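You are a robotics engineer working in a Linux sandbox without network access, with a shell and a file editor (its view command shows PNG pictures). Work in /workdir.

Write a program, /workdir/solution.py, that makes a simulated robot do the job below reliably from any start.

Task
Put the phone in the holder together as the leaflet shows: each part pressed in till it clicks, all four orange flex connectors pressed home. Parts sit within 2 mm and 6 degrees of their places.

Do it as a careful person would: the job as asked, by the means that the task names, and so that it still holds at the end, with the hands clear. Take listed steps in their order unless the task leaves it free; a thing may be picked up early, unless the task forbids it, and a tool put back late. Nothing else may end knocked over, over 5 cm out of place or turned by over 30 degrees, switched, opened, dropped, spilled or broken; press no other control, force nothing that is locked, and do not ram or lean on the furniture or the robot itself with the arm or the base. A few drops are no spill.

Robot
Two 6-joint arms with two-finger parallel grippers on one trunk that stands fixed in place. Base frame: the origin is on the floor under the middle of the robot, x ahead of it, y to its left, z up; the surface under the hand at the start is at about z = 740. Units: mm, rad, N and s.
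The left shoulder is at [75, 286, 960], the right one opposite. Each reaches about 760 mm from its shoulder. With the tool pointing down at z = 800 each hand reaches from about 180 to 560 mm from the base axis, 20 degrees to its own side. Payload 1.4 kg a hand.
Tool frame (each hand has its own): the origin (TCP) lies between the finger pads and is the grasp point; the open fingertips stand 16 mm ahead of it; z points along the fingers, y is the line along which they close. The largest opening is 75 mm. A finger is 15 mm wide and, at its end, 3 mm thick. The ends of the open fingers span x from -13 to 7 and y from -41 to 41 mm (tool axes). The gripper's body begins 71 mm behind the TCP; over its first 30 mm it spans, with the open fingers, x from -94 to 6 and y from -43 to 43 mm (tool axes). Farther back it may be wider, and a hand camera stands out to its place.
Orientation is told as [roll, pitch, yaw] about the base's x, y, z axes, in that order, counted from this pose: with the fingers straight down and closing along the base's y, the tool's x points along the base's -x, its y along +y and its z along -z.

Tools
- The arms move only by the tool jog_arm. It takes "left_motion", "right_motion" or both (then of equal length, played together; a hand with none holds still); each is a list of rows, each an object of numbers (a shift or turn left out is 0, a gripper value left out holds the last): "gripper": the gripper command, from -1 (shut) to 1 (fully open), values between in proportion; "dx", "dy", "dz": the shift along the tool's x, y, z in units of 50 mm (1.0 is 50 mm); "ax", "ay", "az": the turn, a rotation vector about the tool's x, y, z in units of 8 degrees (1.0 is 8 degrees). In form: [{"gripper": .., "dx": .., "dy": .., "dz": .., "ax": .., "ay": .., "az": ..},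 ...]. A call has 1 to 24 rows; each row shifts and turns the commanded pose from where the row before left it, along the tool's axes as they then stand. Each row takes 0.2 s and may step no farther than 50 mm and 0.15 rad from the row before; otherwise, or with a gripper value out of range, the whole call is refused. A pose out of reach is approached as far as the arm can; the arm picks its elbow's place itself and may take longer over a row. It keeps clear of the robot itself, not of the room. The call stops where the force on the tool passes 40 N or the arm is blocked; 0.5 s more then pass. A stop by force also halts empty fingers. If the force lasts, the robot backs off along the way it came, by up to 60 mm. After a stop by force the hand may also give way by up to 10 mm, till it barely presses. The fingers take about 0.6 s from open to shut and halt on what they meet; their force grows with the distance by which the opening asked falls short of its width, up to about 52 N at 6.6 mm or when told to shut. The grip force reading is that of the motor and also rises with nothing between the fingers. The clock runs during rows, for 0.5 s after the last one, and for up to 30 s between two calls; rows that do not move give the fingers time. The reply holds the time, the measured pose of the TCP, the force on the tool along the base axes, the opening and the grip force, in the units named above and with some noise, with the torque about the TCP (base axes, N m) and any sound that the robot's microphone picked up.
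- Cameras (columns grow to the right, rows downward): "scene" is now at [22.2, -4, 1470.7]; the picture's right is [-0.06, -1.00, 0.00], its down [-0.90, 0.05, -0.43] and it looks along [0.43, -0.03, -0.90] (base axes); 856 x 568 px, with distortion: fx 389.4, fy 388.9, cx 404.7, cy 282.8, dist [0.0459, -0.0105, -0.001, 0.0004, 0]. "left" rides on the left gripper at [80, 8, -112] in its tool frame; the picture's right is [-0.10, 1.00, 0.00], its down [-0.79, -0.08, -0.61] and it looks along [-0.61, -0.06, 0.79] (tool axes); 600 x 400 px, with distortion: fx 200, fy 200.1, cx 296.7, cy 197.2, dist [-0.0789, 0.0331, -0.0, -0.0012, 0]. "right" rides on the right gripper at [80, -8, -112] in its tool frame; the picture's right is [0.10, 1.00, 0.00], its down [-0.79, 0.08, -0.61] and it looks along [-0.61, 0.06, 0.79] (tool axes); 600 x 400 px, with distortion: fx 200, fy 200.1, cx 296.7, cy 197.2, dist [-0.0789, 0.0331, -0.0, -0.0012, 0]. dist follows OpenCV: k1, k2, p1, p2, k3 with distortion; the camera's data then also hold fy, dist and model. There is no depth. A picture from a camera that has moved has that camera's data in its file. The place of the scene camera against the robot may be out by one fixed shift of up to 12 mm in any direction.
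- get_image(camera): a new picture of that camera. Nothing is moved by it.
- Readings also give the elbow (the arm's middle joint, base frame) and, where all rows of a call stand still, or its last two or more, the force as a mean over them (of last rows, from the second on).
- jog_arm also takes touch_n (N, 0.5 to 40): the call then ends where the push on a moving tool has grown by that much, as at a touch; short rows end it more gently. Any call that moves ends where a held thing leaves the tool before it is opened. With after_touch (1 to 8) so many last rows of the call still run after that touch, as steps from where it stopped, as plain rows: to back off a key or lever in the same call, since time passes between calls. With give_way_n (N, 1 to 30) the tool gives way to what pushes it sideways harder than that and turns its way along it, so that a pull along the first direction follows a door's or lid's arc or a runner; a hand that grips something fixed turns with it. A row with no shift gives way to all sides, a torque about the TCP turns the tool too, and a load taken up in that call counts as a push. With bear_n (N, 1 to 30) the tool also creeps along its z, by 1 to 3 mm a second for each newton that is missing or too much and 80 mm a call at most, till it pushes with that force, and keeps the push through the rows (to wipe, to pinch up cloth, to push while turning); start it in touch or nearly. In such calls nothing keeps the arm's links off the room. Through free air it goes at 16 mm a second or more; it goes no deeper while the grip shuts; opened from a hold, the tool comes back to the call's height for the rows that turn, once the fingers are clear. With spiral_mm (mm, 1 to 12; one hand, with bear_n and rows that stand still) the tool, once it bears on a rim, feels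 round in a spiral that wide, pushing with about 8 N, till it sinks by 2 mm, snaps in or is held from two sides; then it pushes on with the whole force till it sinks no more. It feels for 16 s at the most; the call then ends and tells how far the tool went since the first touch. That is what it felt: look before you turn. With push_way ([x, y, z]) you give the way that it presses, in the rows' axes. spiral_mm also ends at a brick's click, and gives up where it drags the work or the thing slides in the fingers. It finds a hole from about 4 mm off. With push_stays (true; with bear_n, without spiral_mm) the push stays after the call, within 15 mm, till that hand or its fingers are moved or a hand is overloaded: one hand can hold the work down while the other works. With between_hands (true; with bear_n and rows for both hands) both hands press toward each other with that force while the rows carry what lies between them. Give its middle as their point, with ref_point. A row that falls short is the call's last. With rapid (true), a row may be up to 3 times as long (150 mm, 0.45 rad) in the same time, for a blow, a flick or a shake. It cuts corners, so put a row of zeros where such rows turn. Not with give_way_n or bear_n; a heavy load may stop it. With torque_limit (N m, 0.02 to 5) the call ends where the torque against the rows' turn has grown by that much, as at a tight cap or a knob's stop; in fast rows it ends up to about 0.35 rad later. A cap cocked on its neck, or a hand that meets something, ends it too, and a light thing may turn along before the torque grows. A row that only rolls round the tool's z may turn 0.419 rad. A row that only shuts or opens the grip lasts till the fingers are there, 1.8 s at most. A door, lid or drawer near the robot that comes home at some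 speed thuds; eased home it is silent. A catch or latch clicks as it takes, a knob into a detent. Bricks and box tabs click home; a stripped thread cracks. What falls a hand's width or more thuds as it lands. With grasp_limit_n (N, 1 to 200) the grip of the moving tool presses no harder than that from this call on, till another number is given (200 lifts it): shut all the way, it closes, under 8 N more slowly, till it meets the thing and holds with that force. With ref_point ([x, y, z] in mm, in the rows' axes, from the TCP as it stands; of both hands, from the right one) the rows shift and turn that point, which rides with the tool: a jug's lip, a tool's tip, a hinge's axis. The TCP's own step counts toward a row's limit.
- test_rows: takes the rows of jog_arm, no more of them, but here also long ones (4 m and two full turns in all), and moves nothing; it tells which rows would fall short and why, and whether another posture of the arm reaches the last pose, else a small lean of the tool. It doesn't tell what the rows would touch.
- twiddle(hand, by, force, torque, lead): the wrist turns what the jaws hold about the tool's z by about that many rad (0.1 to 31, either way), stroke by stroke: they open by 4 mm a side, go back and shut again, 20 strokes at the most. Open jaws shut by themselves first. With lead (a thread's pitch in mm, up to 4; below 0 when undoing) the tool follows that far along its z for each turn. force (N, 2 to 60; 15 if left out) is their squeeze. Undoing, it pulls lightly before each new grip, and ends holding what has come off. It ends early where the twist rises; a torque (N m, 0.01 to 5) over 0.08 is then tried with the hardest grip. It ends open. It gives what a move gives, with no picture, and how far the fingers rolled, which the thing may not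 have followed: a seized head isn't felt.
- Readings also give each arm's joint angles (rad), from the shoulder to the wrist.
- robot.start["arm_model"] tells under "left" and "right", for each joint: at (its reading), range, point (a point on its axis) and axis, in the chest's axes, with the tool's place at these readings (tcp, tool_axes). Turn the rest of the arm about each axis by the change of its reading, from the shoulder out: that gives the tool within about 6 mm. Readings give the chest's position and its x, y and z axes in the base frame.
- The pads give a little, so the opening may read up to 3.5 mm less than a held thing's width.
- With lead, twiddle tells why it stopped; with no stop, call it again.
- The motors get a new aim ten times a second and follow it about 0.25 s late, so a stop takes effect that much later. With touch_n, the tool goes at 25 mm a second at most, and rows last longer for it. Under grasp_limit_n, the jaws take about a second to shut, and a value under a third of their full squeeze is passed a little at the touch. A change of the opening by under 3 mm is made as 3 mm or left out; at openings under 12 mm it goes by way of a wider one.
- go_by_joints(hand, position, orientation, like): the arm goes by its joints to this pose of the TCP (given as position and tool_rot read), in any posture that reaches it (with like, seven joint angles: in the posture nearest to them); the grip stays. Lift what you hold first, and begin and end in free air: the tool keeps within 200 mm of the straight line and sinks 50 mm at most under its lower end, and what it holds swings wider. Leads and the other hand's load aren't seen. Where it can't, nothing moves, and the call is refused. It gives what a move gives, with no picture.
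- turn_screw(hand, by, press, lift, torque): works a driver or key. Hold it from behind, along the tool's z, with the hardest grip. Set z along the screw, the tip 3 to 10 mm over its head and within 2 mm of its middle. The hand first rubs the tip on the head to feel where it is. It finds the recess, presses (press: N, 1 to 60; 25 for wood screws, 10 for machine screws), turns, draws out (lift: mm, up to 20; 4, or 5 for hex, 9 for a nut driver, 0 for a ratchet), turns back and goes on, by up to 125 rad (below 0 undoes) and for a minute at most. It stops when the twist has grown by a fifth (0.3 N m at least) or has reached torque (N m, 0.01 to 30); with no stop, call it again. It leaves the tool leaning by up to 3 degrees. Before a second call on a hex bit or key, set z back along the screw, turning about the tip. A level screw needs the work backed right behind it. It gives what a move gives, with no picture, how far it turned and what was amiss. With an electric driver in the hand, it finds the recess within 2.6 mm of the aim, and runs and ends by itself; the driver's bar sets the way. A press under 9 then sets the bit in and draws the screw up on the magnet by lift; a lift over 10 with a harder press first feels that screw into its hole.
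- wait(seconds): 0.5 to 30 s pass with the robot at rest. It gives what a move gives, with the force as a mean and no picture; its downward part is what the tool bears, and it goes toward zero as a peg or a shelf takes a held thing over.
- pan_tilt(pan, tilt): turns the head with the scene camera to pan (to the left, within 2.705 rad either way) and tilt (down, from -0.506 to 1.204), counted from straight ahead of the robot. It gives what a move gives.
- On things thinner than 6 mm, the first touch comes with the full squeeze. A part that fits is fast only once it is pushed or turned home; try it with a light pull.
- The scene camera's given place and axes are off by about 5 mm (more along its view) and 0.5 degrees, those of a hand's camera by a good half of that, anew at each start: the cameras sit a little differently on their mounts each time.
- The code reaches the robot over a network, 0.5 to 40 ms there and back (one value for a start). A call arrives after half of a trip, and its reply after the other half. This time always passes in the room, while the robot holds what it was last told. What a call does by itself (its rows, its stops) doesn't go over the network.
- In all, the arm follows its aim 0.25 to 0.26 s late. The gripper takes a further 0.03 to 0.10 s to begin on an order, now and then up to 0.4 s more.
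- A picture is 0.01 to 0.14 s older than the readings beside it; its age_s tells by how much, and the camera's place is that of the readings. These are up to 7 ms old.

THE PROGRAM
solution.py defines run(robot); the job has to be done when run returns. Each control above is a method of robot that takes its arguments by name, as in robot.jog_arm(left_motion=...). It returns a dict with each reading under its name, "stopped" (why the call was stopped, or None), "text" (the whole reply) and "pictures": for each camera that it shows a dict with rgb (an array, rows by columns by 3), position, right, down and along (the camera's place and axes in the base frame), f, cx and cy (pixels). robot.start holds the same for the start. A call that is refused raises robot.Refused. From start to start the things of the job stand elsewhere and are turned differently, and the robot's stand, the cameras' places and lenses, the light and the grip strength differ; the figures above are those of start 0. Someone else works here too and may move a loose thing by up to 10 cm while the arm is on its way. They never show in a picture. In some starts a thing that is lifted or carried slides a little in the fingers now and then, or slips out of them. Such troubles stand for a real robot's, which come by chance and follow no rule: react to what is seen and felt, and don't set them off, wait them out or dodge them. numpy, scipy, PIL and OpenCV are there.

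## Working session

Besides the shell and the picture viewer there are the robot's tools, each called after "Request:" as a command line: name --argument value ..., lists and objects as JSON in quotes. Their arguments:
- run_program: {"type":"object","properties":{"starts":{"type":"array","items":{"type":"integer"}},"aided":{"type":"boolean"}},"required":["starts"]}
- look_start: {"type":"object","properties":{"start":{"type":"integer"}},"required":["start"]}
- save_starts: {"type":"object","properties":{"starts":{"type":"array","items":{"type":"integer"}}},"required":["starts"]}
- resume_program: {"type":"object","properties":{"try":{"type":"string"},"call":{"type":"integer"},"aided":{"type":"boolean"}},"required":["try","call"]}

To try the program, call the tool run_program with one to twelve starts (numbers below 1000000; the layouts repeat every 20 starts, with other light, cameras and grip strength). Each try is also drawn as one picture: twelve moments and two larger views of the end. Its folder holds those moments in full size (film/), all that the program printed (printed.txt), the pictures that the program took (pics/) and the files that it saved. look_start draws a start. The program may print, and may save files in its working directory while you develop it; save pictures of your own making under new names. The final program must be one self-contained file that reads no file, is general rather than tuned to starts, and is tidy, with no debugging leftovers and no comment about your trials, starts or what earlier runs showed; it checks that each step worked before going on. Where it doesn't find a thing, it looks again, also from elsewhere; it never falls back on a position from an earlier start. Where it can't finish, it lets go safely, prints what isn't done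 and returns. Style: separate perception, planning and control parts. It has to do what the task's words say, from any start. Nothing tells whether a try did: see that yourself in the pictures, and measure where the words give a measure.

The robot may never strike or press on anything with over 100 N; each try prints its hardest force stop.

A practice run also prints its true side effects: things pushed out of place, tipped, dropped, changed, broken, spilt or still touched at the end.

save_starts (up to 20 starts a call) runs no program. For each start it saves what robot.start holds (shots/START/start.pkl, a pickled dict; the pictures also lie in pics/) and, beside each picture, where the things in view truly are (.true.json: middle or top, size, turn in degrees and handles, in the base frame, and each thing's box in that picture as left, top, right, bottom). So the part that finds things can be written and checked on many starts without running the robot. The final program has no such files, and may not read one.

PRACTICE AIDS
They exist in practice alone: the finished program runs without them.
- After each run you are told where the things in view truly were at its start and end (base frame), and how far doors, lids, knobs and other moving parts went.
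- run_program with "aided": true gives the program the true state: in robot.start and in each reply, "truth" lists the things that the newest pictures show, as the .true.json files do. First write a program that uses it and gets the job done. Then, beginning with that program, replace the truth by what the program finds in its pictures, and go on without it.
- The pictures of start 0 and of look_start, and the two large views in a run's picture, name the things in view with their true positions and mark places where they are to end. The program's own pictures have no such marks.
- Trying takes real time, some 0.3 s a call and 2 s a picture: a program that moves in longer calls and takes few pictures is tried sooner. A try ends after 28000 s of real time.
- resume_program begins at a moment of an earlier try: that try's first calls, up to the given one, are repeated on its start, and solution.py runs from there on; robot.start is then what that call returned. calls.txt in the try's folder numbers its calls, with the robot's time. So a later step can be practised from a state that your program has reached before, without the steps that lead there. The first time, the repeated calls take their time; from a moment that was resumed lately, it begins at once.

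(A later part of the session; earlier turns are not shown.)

Request:
run_program --starts '[502,417,540,541,542,543,544,546,549,554,557,558]' --aided true

```text
start 502: the program ran to its end; ended at 966 s after 554 calls; force stops 0; side effects: none; picture: runs/047_start502/film.png
truly, at the start (base frame, mm): selfie camera middle [261.0, 155.0, 752.0], turned -82.0 degrees; earpiece middle [318.0, 277.0, 745.0], turned -111.0 degrees; light sensor middle [261.0, 275.0, 752.0], turned -85.0 degrees; logic board middle [421.0, 174.0, 751.0], turned -96.0 degrees; copper shield middle [351.0, 162.0, 744.0], turned -63.0 degrees; tin shield middle [317.0, 233.0, 749.0], turned -117.0 degrees; main camera middle [350.0, 272.0, 745.0], turned -61.0 degrees; wide-angle camera middle [364.0, 225.0, 752.0], turned -95.0 degrees; port board middle [266.0, -189.0, 745.0], turned -86.0 degrees; brass shield middle [303.0, -275.0, 744.0], turned -105.0 degrees; vibration motor middle [264.0, -287.0, 752.0], turned -90.0 degrees; loudspeaker middle [355.0, -215.0, 745.0], turned -102.0 degrees; earphone jack middle [351.0, -271.0, 745.0], turned -86.0 degrees; pouch battery middle [413.0, -186.0, 752.0], turned -87.0 degrees; camera cover middle [414.0, 278.0, 750.0], turned -86.0 degrees; speaker cover middle [422.0, -283.0, 750.0], turned -92.0 degrees
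truly, at the end (base frame, mm): logic board middle [376.0, 52.0, 758.0], turned -90.0 degrees; main camera middle [356.0, 62.0, 760.0], turned -90.0 degrees; wide-angle camera middle [354.0, 43.0, 760.0], turned -90.0 degrees; pouch battery middle [376.0, -9.0, 759.0], turned -90.0 degrees; camera cover middle [376.0, 56.0, 761.0], turned -90.0 degrees; speaker cover middle [376.0, -65.0, 761.0], turned -90.0 degrees; round cell middle [258.0, -530.0, 752.0], turned -90.0 degrees; round cell middle [307.0, -530.0, 752.0], turned 90.0 degrees; round cell middle [357.0, -530.0, 752.0], turned -90.0 degrees; contact plate middle [438.0, -525.0, 752.0], turned -90.0 degrees; round cell middle [258.0, -630.0, 752.0], turned 90.0 degrees; round cell middle [307.0, -630.0, 752.0], turned -90.0 degrees; round cell middle [357.0, -630.0, 752.0], turned 90.0 degrees; contact plate middle [438.0, -580.0, 752.0], turned -90.0 degrees; phone frame middle [376.0, 0.0, 757.0], turned -90.0 degrees; contact plate middle [438.0, -635.0, 752.0], turned -90.0 degrees
truly, parts that move: display connector turns from 0 (shut) to 125 (open) degrees: 120 at the start, -0 to 120 on the way, -0 at the end; fingerprint connector turns from 0 (shut) to 125 (open) degrees: 120 at the start, -0 to 120 on the way, -0 at the end; pouch battery connector turns from 0 (shut) to 125 (open) degrees: -0 at the start, -0 to -0 on the way, -0 at the end; port connector turns from 0 (shut) to 125 (open) degrees: -0 at the start, -0 to -0 on the way, -0 at the end
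818 c465 p71 TROUBLE the fingers missed the speaker cover
832 c474 p74 search speaker cover ['speak'] [46.1 -282.5 9.9] False T[-0.1 -0.5 -0.4] y-0 t2/0
878 c494 p77 put speaker  [0.6 0.1 0] [2.4 0.9 0.3] 0.90 T[2 1 0.5] y0 t0/0 1
897 c511 p78 drag speaker cover 17
966 c554 p82 FINAL unseen []
done 16 4 clock 966 calls 554 pics 83 real 1645 cpu 108

start 417: the program ran to its end; ended at 901 s after 523 calls; force stops 0; side effects: none; picture: runs/047_start417/film.png
truly, at the start (base frame, mm): earpiece middle [356.0, 197.0, 745.0], turned -87.0 degrees; light sensor middle [311.0, 325.0, 752.0], turned -85.0 degrees; logic board middle [473.0, 219.0, 751.0], turned -102.0 degrees; copper shield middle [413.0, 213.0, 744.0], turned -79.0 degrees; tin shield middle [330.0, 246.0, 744.0], turned -79.0 degrees; main camera middle [394.0, 336.0, 745.0], turned -89.0 degrees; wide-angle camera middle [414.0, 275.0, 752.0], turned -95.0 degrees; port board middle [314.0, -113.0, 752.0], turned -85.0 degrees; brass shield middle [395.0, -243.0, 744.0], turned -110.0 degrees; vibration motor middle [314.0, -237.0, 752.0], turned -90.0 degrees; loudspeaker middle [408.0, -105.0, 745.0], turned -91.0 degrees; earphone jack middle [389.0, -171.0, 745.0], turned -63.0 degrees; pouch battery middle [468.0, -133.0, 752.0], turned -87.0 degrees; camera cover middle [478.0, 330.0, 750.0], turned -87.0 degrees; speaker cover middle [468.0, -237.0, 750.0], turned -94.0 degrees; display connector middle [430.0, 78.0, 765.0], turned to 120.0 degrees (shut 0.0, open 125.0)
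truly, at the end (base frame, mm): logic board middle [426.0, 102.0, 758.0], turned -90.0 degrees; main camera middle [406.0, 112.0, 760.0], turned -90.0 degrees; wide-angle camera middle [404.0, 93.0, 760.0], turned -90.0 degrees; pouch battery middle [426.0, 42.0, 759.0], turned -90.0 degrees; camera cover middle [426.0, 107.0, 761.0], turned -90.0 degrees; speaker cover middle [426.0, -15.0, 761.0], turned -90.0 degrees; round cell middle [308.0, -480.0, 752.0], turned -90.0 degrees; round cell middle [358.0, -480.0, 752.0], turned 90.0 degrees; round cell middle [408.0, -480.0, 752.0], turned -90.0 degrees; round cell middle [308.0, -580.0, 752.0], turned 90.0 degrees; round cell middle [358.0, -580.0, 752.0], turned -90.0 degrees; contact plate middle [488.0, -475.0, 752.0], turned -90.0 degrees; round cell middle [408.0, -580.0, 752.0], turned 90.0 degrees; contact plate middle [488.0, -530.0, 752.0], turned -90.0 degrees; phone frame middle [426.0, 50.0, 757.0], turned -90.0 degrees; contact plate middle [488.0, -585.0, 752.0], turned -90.0 degrees
truly, parts that move: display connector turns from 0 (shut) to 125 (open) degrees: 120 at the start, 120 to 120 on the way, 120 at the end; fingerprint connector turns from 0 (shut) to 125 (open) degrees: 120 at the start, -0 to 120 on the way, -0 at the end
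219 c115 p23 >> stopped in row 6 (left hand): the held thing left the tool; the commanded pose is now the measured one
219 c115 p23 TROUBLE the left arm stopped: stopped in row 6 (left hand): the held thing left the tool; the commanded pose is now the measured one
238 c126 p26 search logic board ['logic'] [2.1 51.7 19.1] False T[0.9 0.3 -0.3] y0 t1/1
262 c144 p27 drag logic board 18
630 c349 p57 GONE loudspeaker T[-13.3 -28.1 0.2] y-3 t0/0
901 c523 p80 FINAL unseen [] coppe [1.4 0.2 0.9] y0 t0 brass [0.2 1.6 0.9] y1 t0
done 16 4 clock 901 calls 523 pics 81 real 1553 cpu 101

start 540: the program ran to its end; ended at 825 s after 483 calls; force stops 0; side effects: none; picture: runs/047_start540/film.png
truly, at the start (base frame, mm): earpiece middle [257.0, 204.0, 745.0], turned -101.0 degrees; light sensor middle [261.0, 275.0, 752.0], turned -85.0 degrees; logic board middle [421.0, 174.0, 751.0], turned -96.0 degrees; copper shield middle [356.0, 181.0, 744.0], turned -82.0 degrees; tin shield middle [291.0, 254.0, 744.0], turned -88.0 degrees; main camera middle [327.0, 268.0, 745.0], turned -74.0 degrees; wide-angle camera middle [364.0, 225.0, 752.0], turned -95.0 degrees; port board middle [264.0, -165.0, 752.0], turned -79.0 degrees; brass shield middle [316.0, -283.0, 744.0], turned -73.0 degrees; vibration motor middle [264.0, -287.0, 752.0], turned -90.0 degrees; loudspeaker middle [355.0, -206.0, 745.0], turned -116.0 degrees; earphone jack middle [279.0, -236.0, 745.0], turned -69.0 degrees; pouch battery middle [418.0, -183.0, 752.0], turned -87.0 degrees; camera cover middle [423.0, 274.0, 750.0], turned -91.0 degrees; speaker cover middle [418.0, -287.0, 750.0], turned -94.0 degrees; display connector middle [381.0, 28.0, 765.0], turned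 to 120.0 degrees (shut 0.0, open 125.0)
truly, at the end (base frame, mm): logic board middle [376.0, 52.0, 758.0], turned -90.0 degrees; main camera middle [355.0, 62.0, 760.0], turned -90.0 degrees; wide-angle camera middle [354.0, 43.0, 760.0], turned -89.0 degrees; pouch battery middle [376.0, -9.0, 759.0], turned -90.0 degrees; camera cover middle [376.0, 56.0, 761.0], turned -90.0 degrees; speaker cover middle [376.0, -65.0, 761.0], turned -90.0 degrees; round cell middle [258.0, -530.0, 752.0], turned -90.0 degrees; round cell middle [307.0, -530.0, 752.0], turned 90.0 degrees; round cell middle [357.0, -530.0, 752.0], turned -90.0 degrees; contact plate middle [438.0, -525.0, 752.0], turned -90.0 degrees; round cell middle [258.0, -630.0, 752.0], turned 90.0 degrees; round cell middle [307.0, -630.0, 752.0], turned -90.0 degrees; contact plate middle [438.0, -580.0, 752.0], turned -90.0 degrees; round cell middle [357.0, -630.0, 752.0], turned 90.0 degrees; contact plate middle [438.0, -635.0, 752.0], turned -90.0 degrees; phone frame middle [376.0, 0.0, 757.0], turned -90.0 degrees
truly, parts that move: display connector turns from 0 (shut) to 125 (open) degrees: 120 at the start, -0 to 120 on the way, -0 at the end; port connector turns from 0 (shut) to 125 (open) degrees: 120 at the start, 120 to 120 on the way, 120 at the end; fingerprint connector turns from 0 (shut) to 125 (open) degrees: 120 at the start, -0 to 120 on the way, -0 at the end; pouch battery connector turns from 0 (shut) to 125 (open) degrees: -0 at the start, -0 to -0 on the way, -0 at the end
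825 c483 p72 FINAL unseen []
done 16 4 clock 825 calls 483 pics 73 real 1399 cpu 82

start 541: the program ran to its end; ended at 1146 s after 621 calls; force stops 0; side effects: none; picture: runs/047_start541/film.png
truly, at the start (base frame, mm): earpiece middle [408.0, 322.0, 745.0], turned -94.0 degrees; logic board middle [571.0, 270.0, 751.0], turned -94.0 degrees; copper shield middle [449.0, 283.0, 744.0], turned -90.0 degrees; tin shield middle [488.0, 344.0, 744.0], turned -77.0 degrees; main camera middle [510.0, 294.0, 745.0], turned -62.0 degrees; port board middle [414.0, -88.0, 745.0], turned -80.0 degrees; brass shield middle [489.0, -65.0, 744.0], turned -125.0 degrees; vibration motor middle [414.0, -187.0, 752.0], turned -90.0 degrees; loudspeaker middle [487.0, -104.0, 745.0], turned -77.0 degrees; earphone jack middle [415.0, -141.0, 745.0], turned -104.0 degrees; pouch battery middle [568.0, -83.0, 752.0], turned -87.0 degrees; camera cover middle [572.0, 379.0, 750.0], turned -89.0 degrees; speaker cover middle [568.0, -187.0, 750.0], turned -94.0 degrees; round cell middle [408.0, -430.0, 752.0], turned -90.0 degrees; round cell middle [408.0, -530.0, 752.0], turned 90.0 degrees; round cell middle [457.0, -430.0, 752.0], turned 90.0 degrees
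truly, at the end (base frame, mm): logic board middle [526.0, 151.0, 758.0], turned -90.0 degrees; main camera middle [505.0, 161.0, 760.0], turned -90.0 degrees; wide-angle camera middle [504.0, 143.0, 760.0], turned -89.0 degrees; pouch battery middle [526.0, 91.0, 759.0], turned -90.0 degrees; camera cover middle [526.0, 156.0, 761.0], turned -90.0 degrees; speaker cover middle [526.0, 35.0, 761.0], turned -90.0 degrees; round cell middle [408.0, -430.0, 752.0], turned -90.0 degrees; round cell middle [457.0, -430.0, 752.0], turned 90.0 degrees; round cell middle [408.0, -530.0, 752.0], turned 90.0 degrees; round cell middle [507.0, -430.0, 752.0], turned -90.0 degrees; round cell middle [457.0, -530.0, 752.0], turned -90.0 degrees; round cell middle [507.0, -530.0, 752.0], turned 90.0 degrees; contact plate middle [588.0, -425.0, 752.0], turned -90.0 degrees; phone frame middle [526.0, 100.0, 757.0], turned -90.0 degrees; contact plate middle [588.0, -480.0, 752.0], turned -90.0 degrees
truly, parts that move: fingerprint connector turns from 0 (shut) to 125 (open) degrees: 120 at the start, -0 to 120 on the way, -0 at the end; display connector turns from 0 (shut) to 125 (open) degrees: 120 at the start, -0 to 120 on the way, -0 at the end; pouch battery connector turns from 0 (shut) to 125 (open) degrees: 95 at the start, 95 to 95 on the way, 95 at the end; port connector turns from 0 (shut) to 125 (open) degrees: 120 at the start, 120 to 120 on the way, 120 at the end
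951 c494 p76 press pouch ba False [-2 0.4 27.3] [0.8 -5.6 26.3] [-5.4 5.4 -13.6] l 0.00 n 11
972 c511 p77 press pouch ba False [1.2 -0.7 26.6] [-0.5 -5.9 24.9] [-3.6 5.3 -11.7] l 0.00 n 11
975 c514 p78 put pouch ba [-0.1 1.5 -0.4] [0 1.8 -0.1] 0.93 T[0 2.5 1.6] y0 t1/0 1
998 c532 p80 drag pouch battery 18
1141 c617 p91 SHIFTS [1 1 2 2 0 0 3 3] [-0.5 -0.2] None
1146 c621 p91 FINAL unseen [] vibra [-0.4 0.3 0.6] y3 t0
done 16 4 clock 1146 calls 621 pics 92 real 1978 cpu 135

start 542: the program ran to its end; ended at 893 s after 513 calls; force stops 0; side effects: none; picture: runs/047_start542/film.png
truly, at the start (base frame, mm): selfie camera middle [261.0, 155.0, 752.0], turned -82.0 degrees; earpiece middle [318.0, 277.0, 745.0], turned -111.0 degrees; light sensor middle [261.0, 275.0, 752.0], turned -85.0 degrees; logic board middle [421.0, 174.0, 751.0], turned -96.0 degrees; copper shield middle [351.0, 162.0, 744.0], turned -63.0 degrees; tin shield middle [317.0, 233.0, 749.0], turned -117.0 degrees; main camera middle [350.0, 272.0, 745.0], turned -61.0 degrees; wide-angle camera middle [364.0, 225.0, 752.0], turned -95.0 degrees; port board middle [266.0, -189.0, 745.0], turned -86.0 degrees; brass shield middle [303.0, -275.0, 744.0], turned -105.0 degrees; vibration motor middle [264.0, -287.0, 752.0], turned -90.0 degrees; loudspeaker middle [355.0, -215.0, 745.0], turned -102.0 degrees; earphone jack middle [351.0, -271.0, 745.0], turned -86.0 degrees; pouch battery middle [413.0, -186.0, 752.0], turned -87.0 degrees; camera cover middle [414.0, 278.0, 750.0], turned -86.0 degrees; speaker cover middle [422.0, -283.0, 750.0], turned -92.0 degrees
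truly, at the end (base frame, mm): logic board middle [376.0, 52.0, 758.0], turned -90.0 degrees; main camera middle [356.0, 62.0, 760.0], turned -90.0 degrees; wide-angle camera middle [354.0, 43.0, 760.0], turned -90.0 degrees; pouch battery middle [376.0, -9.0, 759.0], turned -90.0 degrees; camera cover middle [376.0, 56.0, 761.0], turned -90.0 degrees; speaker cover middle [376.0, -65.0, 761.0], turned -90.0 degrees; round cell middle [258.0, -530.0, 752.0], turned -90.0 degrees; round cell middle [307.0, -530.0, 752.0], turned 90.0 degrees; round cell middle [357.0, -530.0, 752.0], turned -90.0 degrees; contact plate middle [438.0, -525.0, 752.0], turned -90.0 degrees; round cell middle [258.0, -630.0, 752.0], turned 90.0 degrees; round cell middle [307.0, -630.0, 752.0], turned -90.0 degrees; round cell middle [357.0, -630.0, 752.0], turned 90.0 degrees; contact plate middle [438.0, -580.0, 752.0], turned -90.0 degrees; contact plate middle [438.0, -635.0, 752.0], turned -90.0 degrees; phone frame middle [376.0, 0.0, 757.0], turned -90.0 degrees
truly, parts that move: display connector turns from 0 (shut) to 125 (open) degrees: 120 at the start, -0 to 120 on the way, -0 at the end; fingerprint connector turns from 0 (shut) to 125 (open) degrees: 120 at the start, -0 to 120 on the way, -0 at the end; pouch battery connector turns from 0 (shut) to 125 (open) degrees: -0 at the start, -0 to -0 on the way, -0 at the end
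600 c322 p55 put earphone [0.4 0.4 0] [1.2 -1.4 -6.1] 0.89 T[1.4 -1.8 1.1] y-6 t0/0 2
696 c385 p63 flap display  0.3 T?
893 c513 p79 FINAL unseen []
done 16 4 clock 893 calls 513 pics 80 real 1597 cpu 112

start 543: the program ran to its end; ended at 883 s after 505 calls; force stops 0; side effects: none; picture: runs/047_start543/film.png
truly, at the start (base frame, mm): selfie camera middle [261.0, 255.0, 752.0], turned -82.0 degrees; earpiece middle [259.0, 287.0, 745.0], turned -76.0 degrees; light sensor middle [261.0, 375.0, 752.0], turned -85.0 degrees; logic board middle [417.0, 270.0, 751.0], turned -99.0 degrees; copper shield middle [308.0, 276.0, 744.0], turned -71.0 degrees; tin shield middle [311.0, 376.0, 744.0], turned -83.0 degrees; main camera middle [447.0, 322.0, 745.0], turned -83.0 degrees; wide-angle camera middle [364.0, 325.0, 752.0], turned -95.0 degrees; port board middle [270.0, -64.0, 752.0], turned -84.0 degrees; brass shield middle [310.0, -93.0, 744.0], turned -119.0 degrees; vibration motor middle [264.0, -187.0, 752.0], turned -90.0 degrees; loudspeaker middle [356.0, -104.0, 745.0], turned -92.0 degrees; earphone jack middle [266.0, -114.0, 745.0], turned -79.0 degrees; pouch battery middle [418.0, -83.0, 752.0], turned -87.0 degrees; camera cover middle [420.0, 375.0, 750.0], turned -84.0 degrees; speaker cover middle [331.0, -188.0, 744.0], turned -95.0 degrees
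truly, at the end (base frame, mm): logic board middle [376.0, 152.0, 758.0], turned -90.0 degrees; main camera middle [356.0, 162.0, 760.0], turned -90.0 degrees; wide-angle camera middle [354.0, 143.0, 760.0], turned -90.0 degrees; pouch battery middle [376.0, 91.0, 759.0], turned -90.0 degrees; camera cover middle [376.0, 156.0, 761.0], turned -90.0 degrees; speaker cover middle [376.0, 35.0, 761.0], turned -90.0 degrees; round cell middle [258.0, -430.0, 752.0], turned -90.0 degrees; round cell middle [307.0, -430.0, 752.0], turned 90.0 degrees; round cell middle [357.0, -430.0, 752.0], turned -90.0 degrees; round cell middle [258.0, -530.0, 752.0], turned 90.0 degrees; round cell middle [307.0, -530.0, 752.0], turned -90.0 degrees; round cell middle [357.0, -530.0, 752.0], turned 90.0 degrees; contact plate middle [438.0, -425.0, 752.0], turned -90.0 degrees; contact plate middle [438.0, -480.0, 752.0], turned -90.0 degrees; phone frame middle [376.0, 100.0, 757.0], turned -90.0 degrees; contact plate middle [438.0, -535.0, 752.0], turned -90.0 degrees
truly, parts that move: display connector turns from 0 (shut) to 125 (open) degrees: 120 at the start, -0 to 120 on the way, -0 at the end; fingerprint connector turns from 0 (shut) to 125 (open) degrees: 120 at the start, -0 to 120 on the way, -0 at the end; pouch battery connector turns from 0 (shut) to 125 (open) degrees: 95 at the start, 95 to 95 on the way, 95 at the end; port connector turns from 0 (shut) to 125 (open) degrees: 120 at the start, 120 to 120 on the way, 120 at the end
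883 c505 p77 FINAL unseen []
done 16 4 clock 883 calls 505 pics 78 real 1440 cpu 90

start 544: the program ran to its end; ended at 1118 s after 611 calls; force stops 0; side effects: none; picture: runs/047_start544/film.png
truly, at the start (base frame, mm): earpiece middle [446.0, 214.0, 745.0], turned -120.0 degrees; light sensor middle [361.0, 225.0, 752.0], turned -85.0 degrees; logic board middle [515.0, 121.0, 751.0], turned -98.0 degrees; copper shield middle [403.0, 110.0, 749.0], turned -82.0 degrees; tin shield middle [438.0, 141.0, 744.0], turned -84.0 degrees; main camera middle [502.0, 171.0, 745.0], turned -65.0 degrees; port board middle [364.0, -223.0, 752.0], turned -80.0 degrees; brass shield middle [368.0, -306.0, 744.0], turned -129.0 degrees; vibration motor middle [364.0, -337.0, 752.0], turned -90.0 degrees; loudspeaker middle [407.0, -234.0, 745.0], turned -80.0 degrees; pouch battery middle [518.0, -233.0, 752.0], turned -87.0 degrees; camera cover middle [528.0, 230.0, 750.0], turned -87.0 degrees; speaker cover middle [518.0, -337.0, 750.0], turned -94.0 degrees; phone frame middle [476.0, -50.0, 757.0], turned -90.0 degrees; display connector middle [480.0, -22.0, 765.0], turned to 120.0 degrees (shut 0.0, open 125.0); round cell middle [358.0, -580.0, 752.0], turned -90.0 degrees
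truly, at the end (base frame, mm): logic board middle [476.0, 2.0, 758.0], turned -90.0 degrees; main camera middle [455.0, 12.0, 760.0], turned -90.0 degrees; wide-angle camera middle [454.0, -7.0, 760.0], turned -89.0 degrees; pouch battery middle [476.0, -58.0, 759.0], turned -90.0 degrees; camera cover middle [476.0, 7.0, 761.0], turned -90.0 degrees; speaker cover middle [476.0, -115.0, 761.0], turned -90.0 degrees; round cell middle [358.0, -580.0, 752.0], turned -90.0 degrees; round cell middle [407.0, -580.0, 752.0], turned 90.0 degrees; round cell middle [457.0, -580.0, 752.0], turned -90.0 degrees; round cell middle [358.0, -680.0, 752.0], turned 90.0 degrees; round cell middle [407.0, -680.0, 752.0], turned -90.0 degrees; contact plate middle [538.0, -575.0, 752.0], turned -90.0 degrees; phone frame middle [476.0, -50.0, 757.0], turned -90.0 degrees; round cell middle [457.0, -680.0, 752.0], turned 90.0 degrees
truly, parts that move: display connector turns from 0 (shut) to 125 (open) degrees: 120 at the start, -0 to 120 on the way, -0 at the end; fingerprint connector turns from 0 (shut) to 125 (open) degrees: 120 at the start, -0 to 120 on the way, -0 at the end; pouch battery connector turns from 0 (shut) to 125 (open) degrees: 95 at the start, -0 to 95 on the way, -0 at the end; port connector turns from 0 (shut) to 125 (open) degrees: 120 at the start, -0 to 120.1 on the way, -0 at the end
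1118 c611 p88 FINAL unseen [] selfi [0 0.2 0.5] y8 t0 earpi [-0.1 0.2 0.6] y4 t0
done 16 4 clock 1118 calls 611 pics 89 real 1988 cpu 129

start 546: the program ran to its end; ended at 882 s after 499 calls; force stops 0; side effects: none; picture: runs/047_start546/film.png
truly, at the start (base frame, mm): selfie camera middle [261.0, 305.0, 752.0], turned -82.0 degrees; earpiece middle [264.0, 396.0, 745.0], turned -96.0 degrees; light sensor middle [261.0, 425.0, 752.0], turned -85.0 degrees; logic board middle [421.0, 320.0, 751.0], turned -94.0 degrees; copper shield middle [312.0, 304.0, 751.0], turned -83.0 degrees; tin shield middle [331.0, 423.0, 744.0], turned -83.0 degrees; main camera middle [355.0, 318.0, 745.0], turned -89.0 degrees; wide-angle camera middle [364.0, 375.0, 752.0], turned -95.0 degrees; port board middle [264.0, -13.0, 752.0], turned -85.0 degrees; brass shield middle [306.0, -59.0, 744.0], turned -95.0 degrees; vibration motor middle [264.0, -137.0, 752.0], turned -90.0 degrees; loudspeaker middle [360.0, -50.0, 745.0], turned -104.0 degrees; earphone jack middle [346.0, -134.0, 745.0], turned -82.0 degrees; pouch battery middle [418.0, -33.0, 752.0], turned -87.0 degrees; camera cover middle [434.0, 425.0, 750.0], turned -90.0 degrees; speaker cover middle [418.0, -137.0, 750.0], turned -94.0 degrees
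truly, at the end (base frame, mm): logic board middle [376.0, 202.0, 758.0], turned -90.0 degrees; main camera middle [356.0, 212.0, 760.0], turned -90.0 degrees; wide-angle camera middle [354.0, 193.0, 760.0], turned -90.0 degrees; pouch battery middle [376.0, 141.0, 759.0], turned -90.0 degrees; camera cover middle [376.0, 206.0, 761.0], turned -90.0 degrees; speaker cover middle [376.0, 85.0, 761.0], turned -90.0 degrees; round cell middle [258.0, -380.0, 752.0], turned -90.0 degrees; round cell middle [307.0, -380.0, 752.0], turned 90.0 degrees; round cell middle [357.0, -380.0, 752.0], turned -90.0 degrees; round cell middle [258.0, -480.0, 752.0], turned 90.0 degrees; round cell middle [307.0, -480.0, 752.0], turned -90.0 degrees; round cell middle [357.0, -480.0, 752.0], turned 90.0 degrees; contact plate middle [438.0, -375.0, 752.0], turned -90.0 degrees; contact plate middle [438.0, -430.0, 752.0], turned -90.0 degrees; phone frame middle [376.0, 150.0, 757.0], turned -90.0 degrees; contact plate middle [438.0, -485.0, 752.0], turned -90.0 degrees
truly, parts that move: fingerprint connector turns from 0 (shut) to 125 (open) degrees: 120 at the start, -0 to 120 on the way, -0 at the end; display connector turns from 0 (shut) to 125 (open) degrees: 120 at the start, -0 to 120 on the way, -0 at the end; pouch battery connector turns from 0 (shut) to 125 (open) degrees: 95 at the start, -0 to 95 on the way, -0 at the end; port connector turns from 0 (shut) to 125 (open) degrees: 120 at the start, -0 to 120 on the way, -0 at the end
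173 c89 p21 GONE earpiece T[49.7 -8.4 0.5] y-1 t0/0
882 c499 p77 FINAL unseen []
done 16 4 clock 882 calls 499 pics 78 real 1528 cpu 94

start 549: the program ran to its end; ended at 848 s after 499 calls; force stops 0; side effects: none; picture: runs/047_start549/film.png
truly, at the start (base frame, mm): earpiece middle [262.0, 188.0, 745.0], turned -115.0 degrees; light sensor middle [261.0, 225.0, 752.0], turned -85.0 degrees; logic board middle [425.0, 122.0, 751.0], turned -93.0 degrees; copper shield middle [364.0, 104.0, 744.0], turned -78.0 degrees; tin shield middle [313.0, 198.0, 744.0], turned -118.0 degrees; main camera middle [342.0, 143.0, 745.0], turned -66.0 degrees; wide-angle camera middle [364.0, 175.0, 752.0], turned -95.0 degrees; port board middle [275.0, -213.0, 751.0], turned -81.0 degrees; brass shield middle [334.0, -331.0, 744.0], turned -117.0 degrees; vibration motor middle [264.0, -337.0, 752.0], turned -90.0 degrees; loudspeaker middle [346.0, -249.0, 745.0], turned -82.0 degrees; earphone jack middle [258.0, -309.0, 745.0], turned -95.0 degrees; pouch battery middle [418.0, -233.0, 752.0], turned -87.0 degrees; camera cover middle [431.0, 229.0, 750.0], turned -90.0 degrees; speaker cover middle [418.0, -337.0, 750.0], turned -94.0 degrees; display connector middle [380.0, -22.0, 765.0], turned to 120.0 degrees (shut 0.0, open 125.0)
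truly, at the end (base frame, mm): logic board middle [376.0, 2.0, 758.0], turned -90.0 degrees; main camera middle [355.0, 12.0, 760.0], turned -90.0 degrees; wide-angle camera middle [354.0, -7.0, 760.0], turned -90.0 degrees; pouch battery middle [376.0, -59.0, 759.0], turned -90.0 degrees; camera cover middle [376.0, 6.0, 761.0], turned -90.0 degrees; speaker cover middle [376.0, -115.0, 761.0], turned -90.0 degrees; round cell middle [258.0, -580.0, 752.0], turned -90.0 degrees; round cell middle [307.0, -580.0, 752.0], turned 90.0 degrees; round cell middle [357.0, -580.0, 752.0], turned -90.0 degrees; contact plate middle [438.0, -575.0, 752.0], turned -90.0 degrees; phone frame middle [376.0, -50.0, 757.0], turned -90.0 degrees; round cell middle [258.0, -680.0, 752.0], turned 90.0 degrees; round cell middle [307.0, -680.0, 752.0], turned -90.0 degrees; contact plate middle [438.0, -630.0, 752.0], turned -90.0 degrees; round cell middle [357.0, -680.0, 752.0], turned 90.0 degrees
truly, parts that move: display connector turns from 0 (shut) to 125 (open) degrees: 120 at the start, -0 to 120 on the way, -0 at the end; pouch battery connector turns from 0 (shut) to 125 (open) degrees: -0 at the start, -0 to -0 on the way, -0 at the end; port connector turns from 0 (shut) to 125 (open) degrees: -0 at the start, -0 to -0 on the way, -0 at the end; fingerprint connector turns from 0 (shut) to 125 (open) degrees: -0 at the start, -0 to -0 on the way, -0 at the end
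243 c135 p27 put tin shie [0.4 -0.4 -0] [-0.3 -0.2 4.6] 0.87 T[-0.8 -0.6 1.9] y4 t0/0 1
848 c499 p78 FINAL unseen []
done 16 4 clock 848 calls 499 pics 79 real 1438 cpu 94

start 554: the program ran to its end; ended at 1041 s after 466 calls; force stops 0; side effects: none; picture: runs/047_start554/film.png
truly, at the start (base frame, mm): earpiece middle [416.0, 381.0, 745.0], turned -88.0 degrees; light sensor middle [311.0, 375.0, 752.0], turned -85.0 degrees; logic board middle [471.0, 270.0, 751.0], turned -94.0 degrees; copper shield middle [358.0, 277.0, 744.0], turned -90.0 degrees; tin shield middle [471.0, 323.0, 744.0], turned -123.0 degrees; main camera middle [338.0, 401.0, 745.0], turned -82.0 degrees; port board middle [314.0, -60.0, 752.0], turned -81.0 degrees; brass shield middle [405.0, -186.0, 744.0], turned -105.0 degrees; vibration motor middle [314.0, -187.0, 752.0], turned -90.0 degrees; loudspeaker middle [409.0, -86.0, 745.0], turned -105.0 degrees; earphone jack middle [350.0, -90.0, 745.0], turned -67.0 degrees; pouch battery middle [468.0, -83.0, 752.0], turned -87.0 degrees; camera cover middle [478.0, 380.0, 750.0], turned -87.0 degrees; speaker cover middle [471.0, -182.0, 750.0], turned -89.0 degrees; phone frame middle [426.0, 100.0, 757.0], turned -90.0 degrees; phone leaflet middle [672.0, 45.0, 873.0], turned -85.0 degrees
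truly, at the end (base frame, mm): selfie camera middle [426.0, 175.0, 759.0], turned -90.0 degrees; earpiece middle [446.0, 175.0, 759.0], turned -90.0 degrees; light sensor middle [407.0, 175.0, 759.0], turned -90.0 degrees; logic board middle [426.0, 151.0, 758.0], turned -90.0 degrees; copper shield middle [427.0, 157.0, 760.0], turned -89.0 degrees; tin shield middle [448.0, 158.0, 760.0], turned -90.0 degrees; main camera middle [406.0, 161.0, 760.0], turned -90.0 degrees; wide-angle camera middle [404.0, 143.0, 760.0], turned -90.0 degrees; port board middle [426.0, 34.0, 759.0], turned -91.0 degrees; brass shield middle [426.0, 34.0, 760.0], turned -90.0 degrees; vibration motor middle [355.0, 35.0, 745.0], turned -176.0 degrees; loudspeaker middle [409.0, -86.0, 745.0], turned -105.0 degrees; earphone jack middle [350.0, -90.0, 745.0], turned -67.0 degrees; pouch battery middle [468.0, -83.0, 752.0], turned -87.0 degrees; camera cover middle [478.0, 380.0, 750.0], turned -87.0 degrees; speaker cover middle [471.0, -182.0, 750.0], turned -89.0 degrees
truly, parts that move: display connector turns from 0 (shut) to 125 (open) degrees: 120 at the start, 120 to 120 on the way, 120 at the end; fingerprint connector turns from 0 (shut) to 125 (open) degrees: 120 at the start, 120 to 120 on the way, 120 at the end; pouch battery connector turns from 0 (shut) to 125 (open) degrees: 95 at the start, 95 to 95 on the way, 95 at the end; port connector turns from 0 (shut) to 125 (open) degrees: 120 at the start, 120 to 120 on the way, 120 at the end
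591 c303 p51 put vibratio [-0.6 -0.2 0] [-0.2 2 0] 0.88 T[-0.4 2.3 1.6] y-4 t1/0 2
600 c308 p52 LAY DOWN vibration motor 2.5
607 c311 p52 TROUBLE the fingers missed the vibration motor
742 c364 p69 NOT FOUND vibration motor
882 c413 p86 NOT FOUND vibration motor
1024 c462 p103 NOT FOUND vibration motor
Stopped: the vibration motor is not to be found. Not done: vibration motor, earphone jack, loudspeaker, display connector, fingerprint connector, port connector, pouch battery, battery connector, speaker cover, camera cover.
1041 c466 p103 FINAL unseen ['vibra', 'earph', 'louds', 'pouch', 'speak', 'camer']
done 10 0 clock 1041 calls 466 pics 104 real 1781 cpu 237

start 557: the program ran to its end; ended at 984 s after 544 calls; force stops 0; side effects: none; picture: runs/047_start557/film.png
truly, at the start (base frame, mm): earpiece middle [356.0, 197.0, 745.0], turned -87.0 degrees; light sensor middle [311.0, 325.0, 752.0], turned -85.0 degrees; logic board middle [473.0, 219.0, 751.0], turned -102.0 degrees; copper shield middle [413.0, 213.0, 744.0], turned -79.0 degrees; tin shield middle [330.0, 246.0, 744.0], turned -79.0 degrees; main camera middle [395.0, 336.0, 745.0], turned -89.0 degrees; wide-angle camera middle [414.0, 275.0, 752.0], turned -95.0 degrees; port board middle [314.0, -113.0, 752.0], turned -85.0 degrees; brass shield middle [395.0, -244.0, 744.0], turned -110.0 degrees; vibration motor middle [314.0, -237.0, 752.0], turned -90.0 degrees; loudspeaker middle [408.0, -105.0, 745.0], turned -91.0 degrees; earphone jack middle [389.0, -171.0, 745.0], turned -63.0 degrees; pouch battery middle [468.0, -133.0, 752.0], turned -87.0 degrees; camera cover middle [478.0, 330.0, 750.0], turned -87.0 degrees; speaker cover middle [468.0, -237.0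, 750.0], turned -94.0 degrees; display connector middle [431.0, 78.0, 765.0], turned to 120.0 degrees (shut 0.0, open 125.0)
truly, at the end (base frame, mm): logic board middle [426.0, 102.0, 758.0], turned -90.0 degrees; main camera middle [405.0, 112.0, 760.0], turned -90.0 degrees; wide-angle camera middle [404.0, 93.0, 760.0], turned -90.0 degrees; pouch battery middle [426.0, 41.0, 759.0], turned -90.0 degrees; camera cover middle [426.0, 106.0, 761.0], turned -90.0 degrees; speaker cover middle [426.0, -15.0, 761.0], turned -90.0 degrees; round cell middle [308.0, -480.0, 752.0], turned -90.0 degrees; round cell middle [357.0, -480.0, 752.0], turned 90.0 degrees; round cell middle [407.0, -480.0, 752.0], turned -90.0 degrees; round cell middle [308.0, -580.0, 752.0], turned 90.0 degrees; round cell middle [357.0, -580.0, 752.0], turned -90.0 degrees; contact plate middle [488.0, -475.0, 752.0], turned -90.0 degrees; round cell middle [407.0, -580.0, 752.0], turned 90.0 degrees; contact plate middle [488.0, -530.0, 752.0], turned -90.0 degrees; phone frame middle [426.0, 50.0, 757.0], turned -90.0 degrees; contact plate middle [488.0, -585.0, 752.0], turned -90.0 degrees
truly, parts that move: display connector turns from 0 (shut) to 125 (open) degrees: 120 at the start, -0 to 120 on the way, -0 at the end; fingerprint connector turns from 0 (shut) to 125 (open) degrees: -0 at the start, -0 to -0 on the way, -0 at the end
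984 c544 p77 FINAL unseen []
done 16 4 clock 984 calls 544 pics 78 real 1607 cpu 95

start 558: the program ran to its end; ended at 1459 s after 659 calls; force stops 0; side effects: none; picture: runs/047_start558/film.png
truly, at the start (base frame, mm): earpiece middle [404.0, 203.0, 745.0], turned -83.0 degrees; light sensor middle [361.0, 225.0, 752.0], turned -85.0 degrees; logic board middle [521.0, 120.0, 751.0], turned -94.0 degrees; copper shield middle [419.0, 129.0, 744.0], turned -75.0 degrees; tin shield middle [370.0, 196.0, 744.0], turned -107.0 degrees; main camera middle [392.0, 229.0, 745.0], turned -83.0 degrees; port board middle [372.0, -211.0, 752.0], turned -84.0 degrees; brass shield middle [386.0, -286.0, 744.0], turned -78.0 degrees; vibration motor middle [364.0, -337.0, 752.0], turned -90.0 degrees; loudspeaker middle [457.0, -225.0, 745.0], turned -97.0 degrees; pouch battery middle [518.0, -233.0, 752.0], turned -87.0 degrees; camera cover middle [532.0, 224.0, 750.0], turned -89.0 degrees; speaker cover middle [523.0, -337.0, 750.0], turned -96.0 degrees; phone frame middle [476.0, -50.0, 757.0], turned -90.0 degrees; round cell middle [358.0, -580.0, 752.0], turned -90.0 degrees
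truly, at the end (base frame, mm): selfie camera middle [476.0, 26.0, 759.0], turned -86.0 degrees; earpiece middle [467.0, 2.0, 760.0], turned 103.0 degrees; logic board middle [521.0, 120.0, 751.0], turned -94.0 degrees; copper shield middle [419.0, 129.0, 744.0], turned -75.0 degrees; tin shield middle [370.0, 196.0, 744.0], turned -107.0 degrees; main camera middle [392.0, 229.0, 745.0], turned -83.0 degrees; port board middle [372.0, -211.0, 752.0], turned -84.0 degrees; brass shield middle [386.0, -286.0, 744.0], turned -78.0 degrees; loudspeaker middle [457.0, -225.0, 745.0], turned -97.0 degrees; earphone jack middle [497.0, 27.0, 760.0], turned 0.0 degrees; pouch battery middle [518.0, -233.0, 752.0], turned -87.0 degrees; camera cover middle [532.0, 224.0, 750.0], turned -89.0 degrees; speaker cover middle [523.0, -337.0, 750.0], turned -96.0 degrees; round cell middle [358.0, -580.0, 752.0], turned -90.0 degrees; round cell middle [407.0, -580.0, 752.0], turned 90.0 degrees; pouch battery connector middle [537.0, -194.0, 760.0], turned to 95.0 degrees (shut 0.0, open 125.0)
truly, parts that move: display connector turns from 0 (shut) to 125 (open) degrees: 120 at the start, 120 to 120.1 on the way, 120.1 at the end; port connector turns from 0 (shut) to 125 (open) degrees: 120 at the start, 120 to 120.1 on the way, 120.1 at the end; pouch battery connector turns from 0 (shut) to 125 (open) degrees: 95 at the start, 95 to 95 on the way, 95 at the end; fingerprint connector turns from 0 (shut) to 125 (open) degrees: 120 at the start, 120 to 120.1 on the way, 120.1 at the end
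378 p82 GONE earpiece T[40.6 300.2 15.4] y38 t90/0
853 c378 p82 TROUBLE the earpiece is no longer where it was
968 c408 p92 search earpiece ['earpi', 'earph'] [-52 -249.1 3] True T[42 301.1 15.4] y29 t90/0
1005 c412 p94 MARKS earpiece -0.10 ['-0.08', '-0.12'] T[40.7 300 15.4] y31 t90/0
1012 c415 p95 TRUSTED earpiece T[40.7 300 15.4] y31 t90/0
1028 c424 p95 SWING earpiece right [-53.8 -248.5 7] [-58.6 -214.3 7] 97.5 [0.1 -0.6 -0.8]
1048 c431 p96 >> stopped in row 6 (right hand): the held thing left the tool; the commanded pose is now the measured one
1048 c431 p96 TROUBLE the right arm stopped: stopped in row 6 (right hand): the held thing left the tool; the commanded pose is now the measured one
1068 c443 p99 search earpiece ['earpi'] [-52.8 -247.9 3] True T[42.8 299.9 15.4] y37 t90/0
1078 c447 p101 MARKS earpiece 0.11 ['0.13', '0.09'] T[42.4 299.8 15.4] y37 t90/0
1092 c453 p103 TRUSTED earpiece T[43 299.1 15.4] y34 t90/0
1166 c490 p107 press earpiece False [-2.7 1.3 26.7] [24.5 79.7 23.7] [-3.1 3.5 -8.8] l 0.14 n 8
1202 c513 p109 press earpiece False [-3 1.4 24.6] [27 76.6 24.9] [2.1 1.4 -8.8] l 0.12 n 9
1231 c532 p111 press earpiece False [1.9 0.4 26.8] [26.6 72.9 24.7] [-3.9 3.9 -9.3] l 0.27 n 8
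1243 c541 p115 MARKS earpiece 0.08 ['0.10', '0.06'] T[-29.2 -23.9 0.4] y16 t90/0
1254 c545 p116 GONE earpiece T[-29.2 -23.9 0.4] y16 t90/0
1254 c545 p116 TROUBLE the earpiece is no longer where it was
1279 c557 p119 search earpiece ['earpi'] [20 75.9 17.5] False T[-30.2 -23.9 1] y17 t90/6
1292 c561 p121 MARKS earpiece 0.08 ['0.08', '0.08'] T[-30.1 -23.9 1] y17 t90/6
1327 c580 p122 press earpiece False [-1.7 1.7 26.3] [20.7 68.5 23.4] [-2.3 3 -8.7] l 0.16 n 8
1373 c608 p125 press earpiece False [0.6 -0.9 27] [26.6 80 23.8] [-3.4 5.1 -10.5] l 0.15 n 11
1402 c627 p127 press earpiece False [-5.6 3.1 19.8] [26.9 74.8 23.8] [0.4 3.5 -6.9] l 0.14 n 8
1411 c634 p130 MARKS earpiece 0.10 ['0.12', '0.07'] T[-29.5 -23.7 1] y17 t90/6
Stopped: the earpiece is no longer where it was. Not done: earpiece, logic board, tin shield, copper shield, wide-angle camera, main camera, port board, brass shield, vibration motor, earphone jack, loudspeaker, display connector, fingerprint connector, port connector, pouch battery, battery connector, speaker cover, camera cover.
1459 c659 p134 FINAL unseen ['earpi', 'logic', 'tin s', 'coppe', 'wide-', 'main ', 'port ', 'brass', 'vibra', 'earph', 'louds', 'pouch', 'speak', 'camer'] selfi
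done 2 0 clock 1459 calls 659 pics 135 real 2493 cpu 402
```

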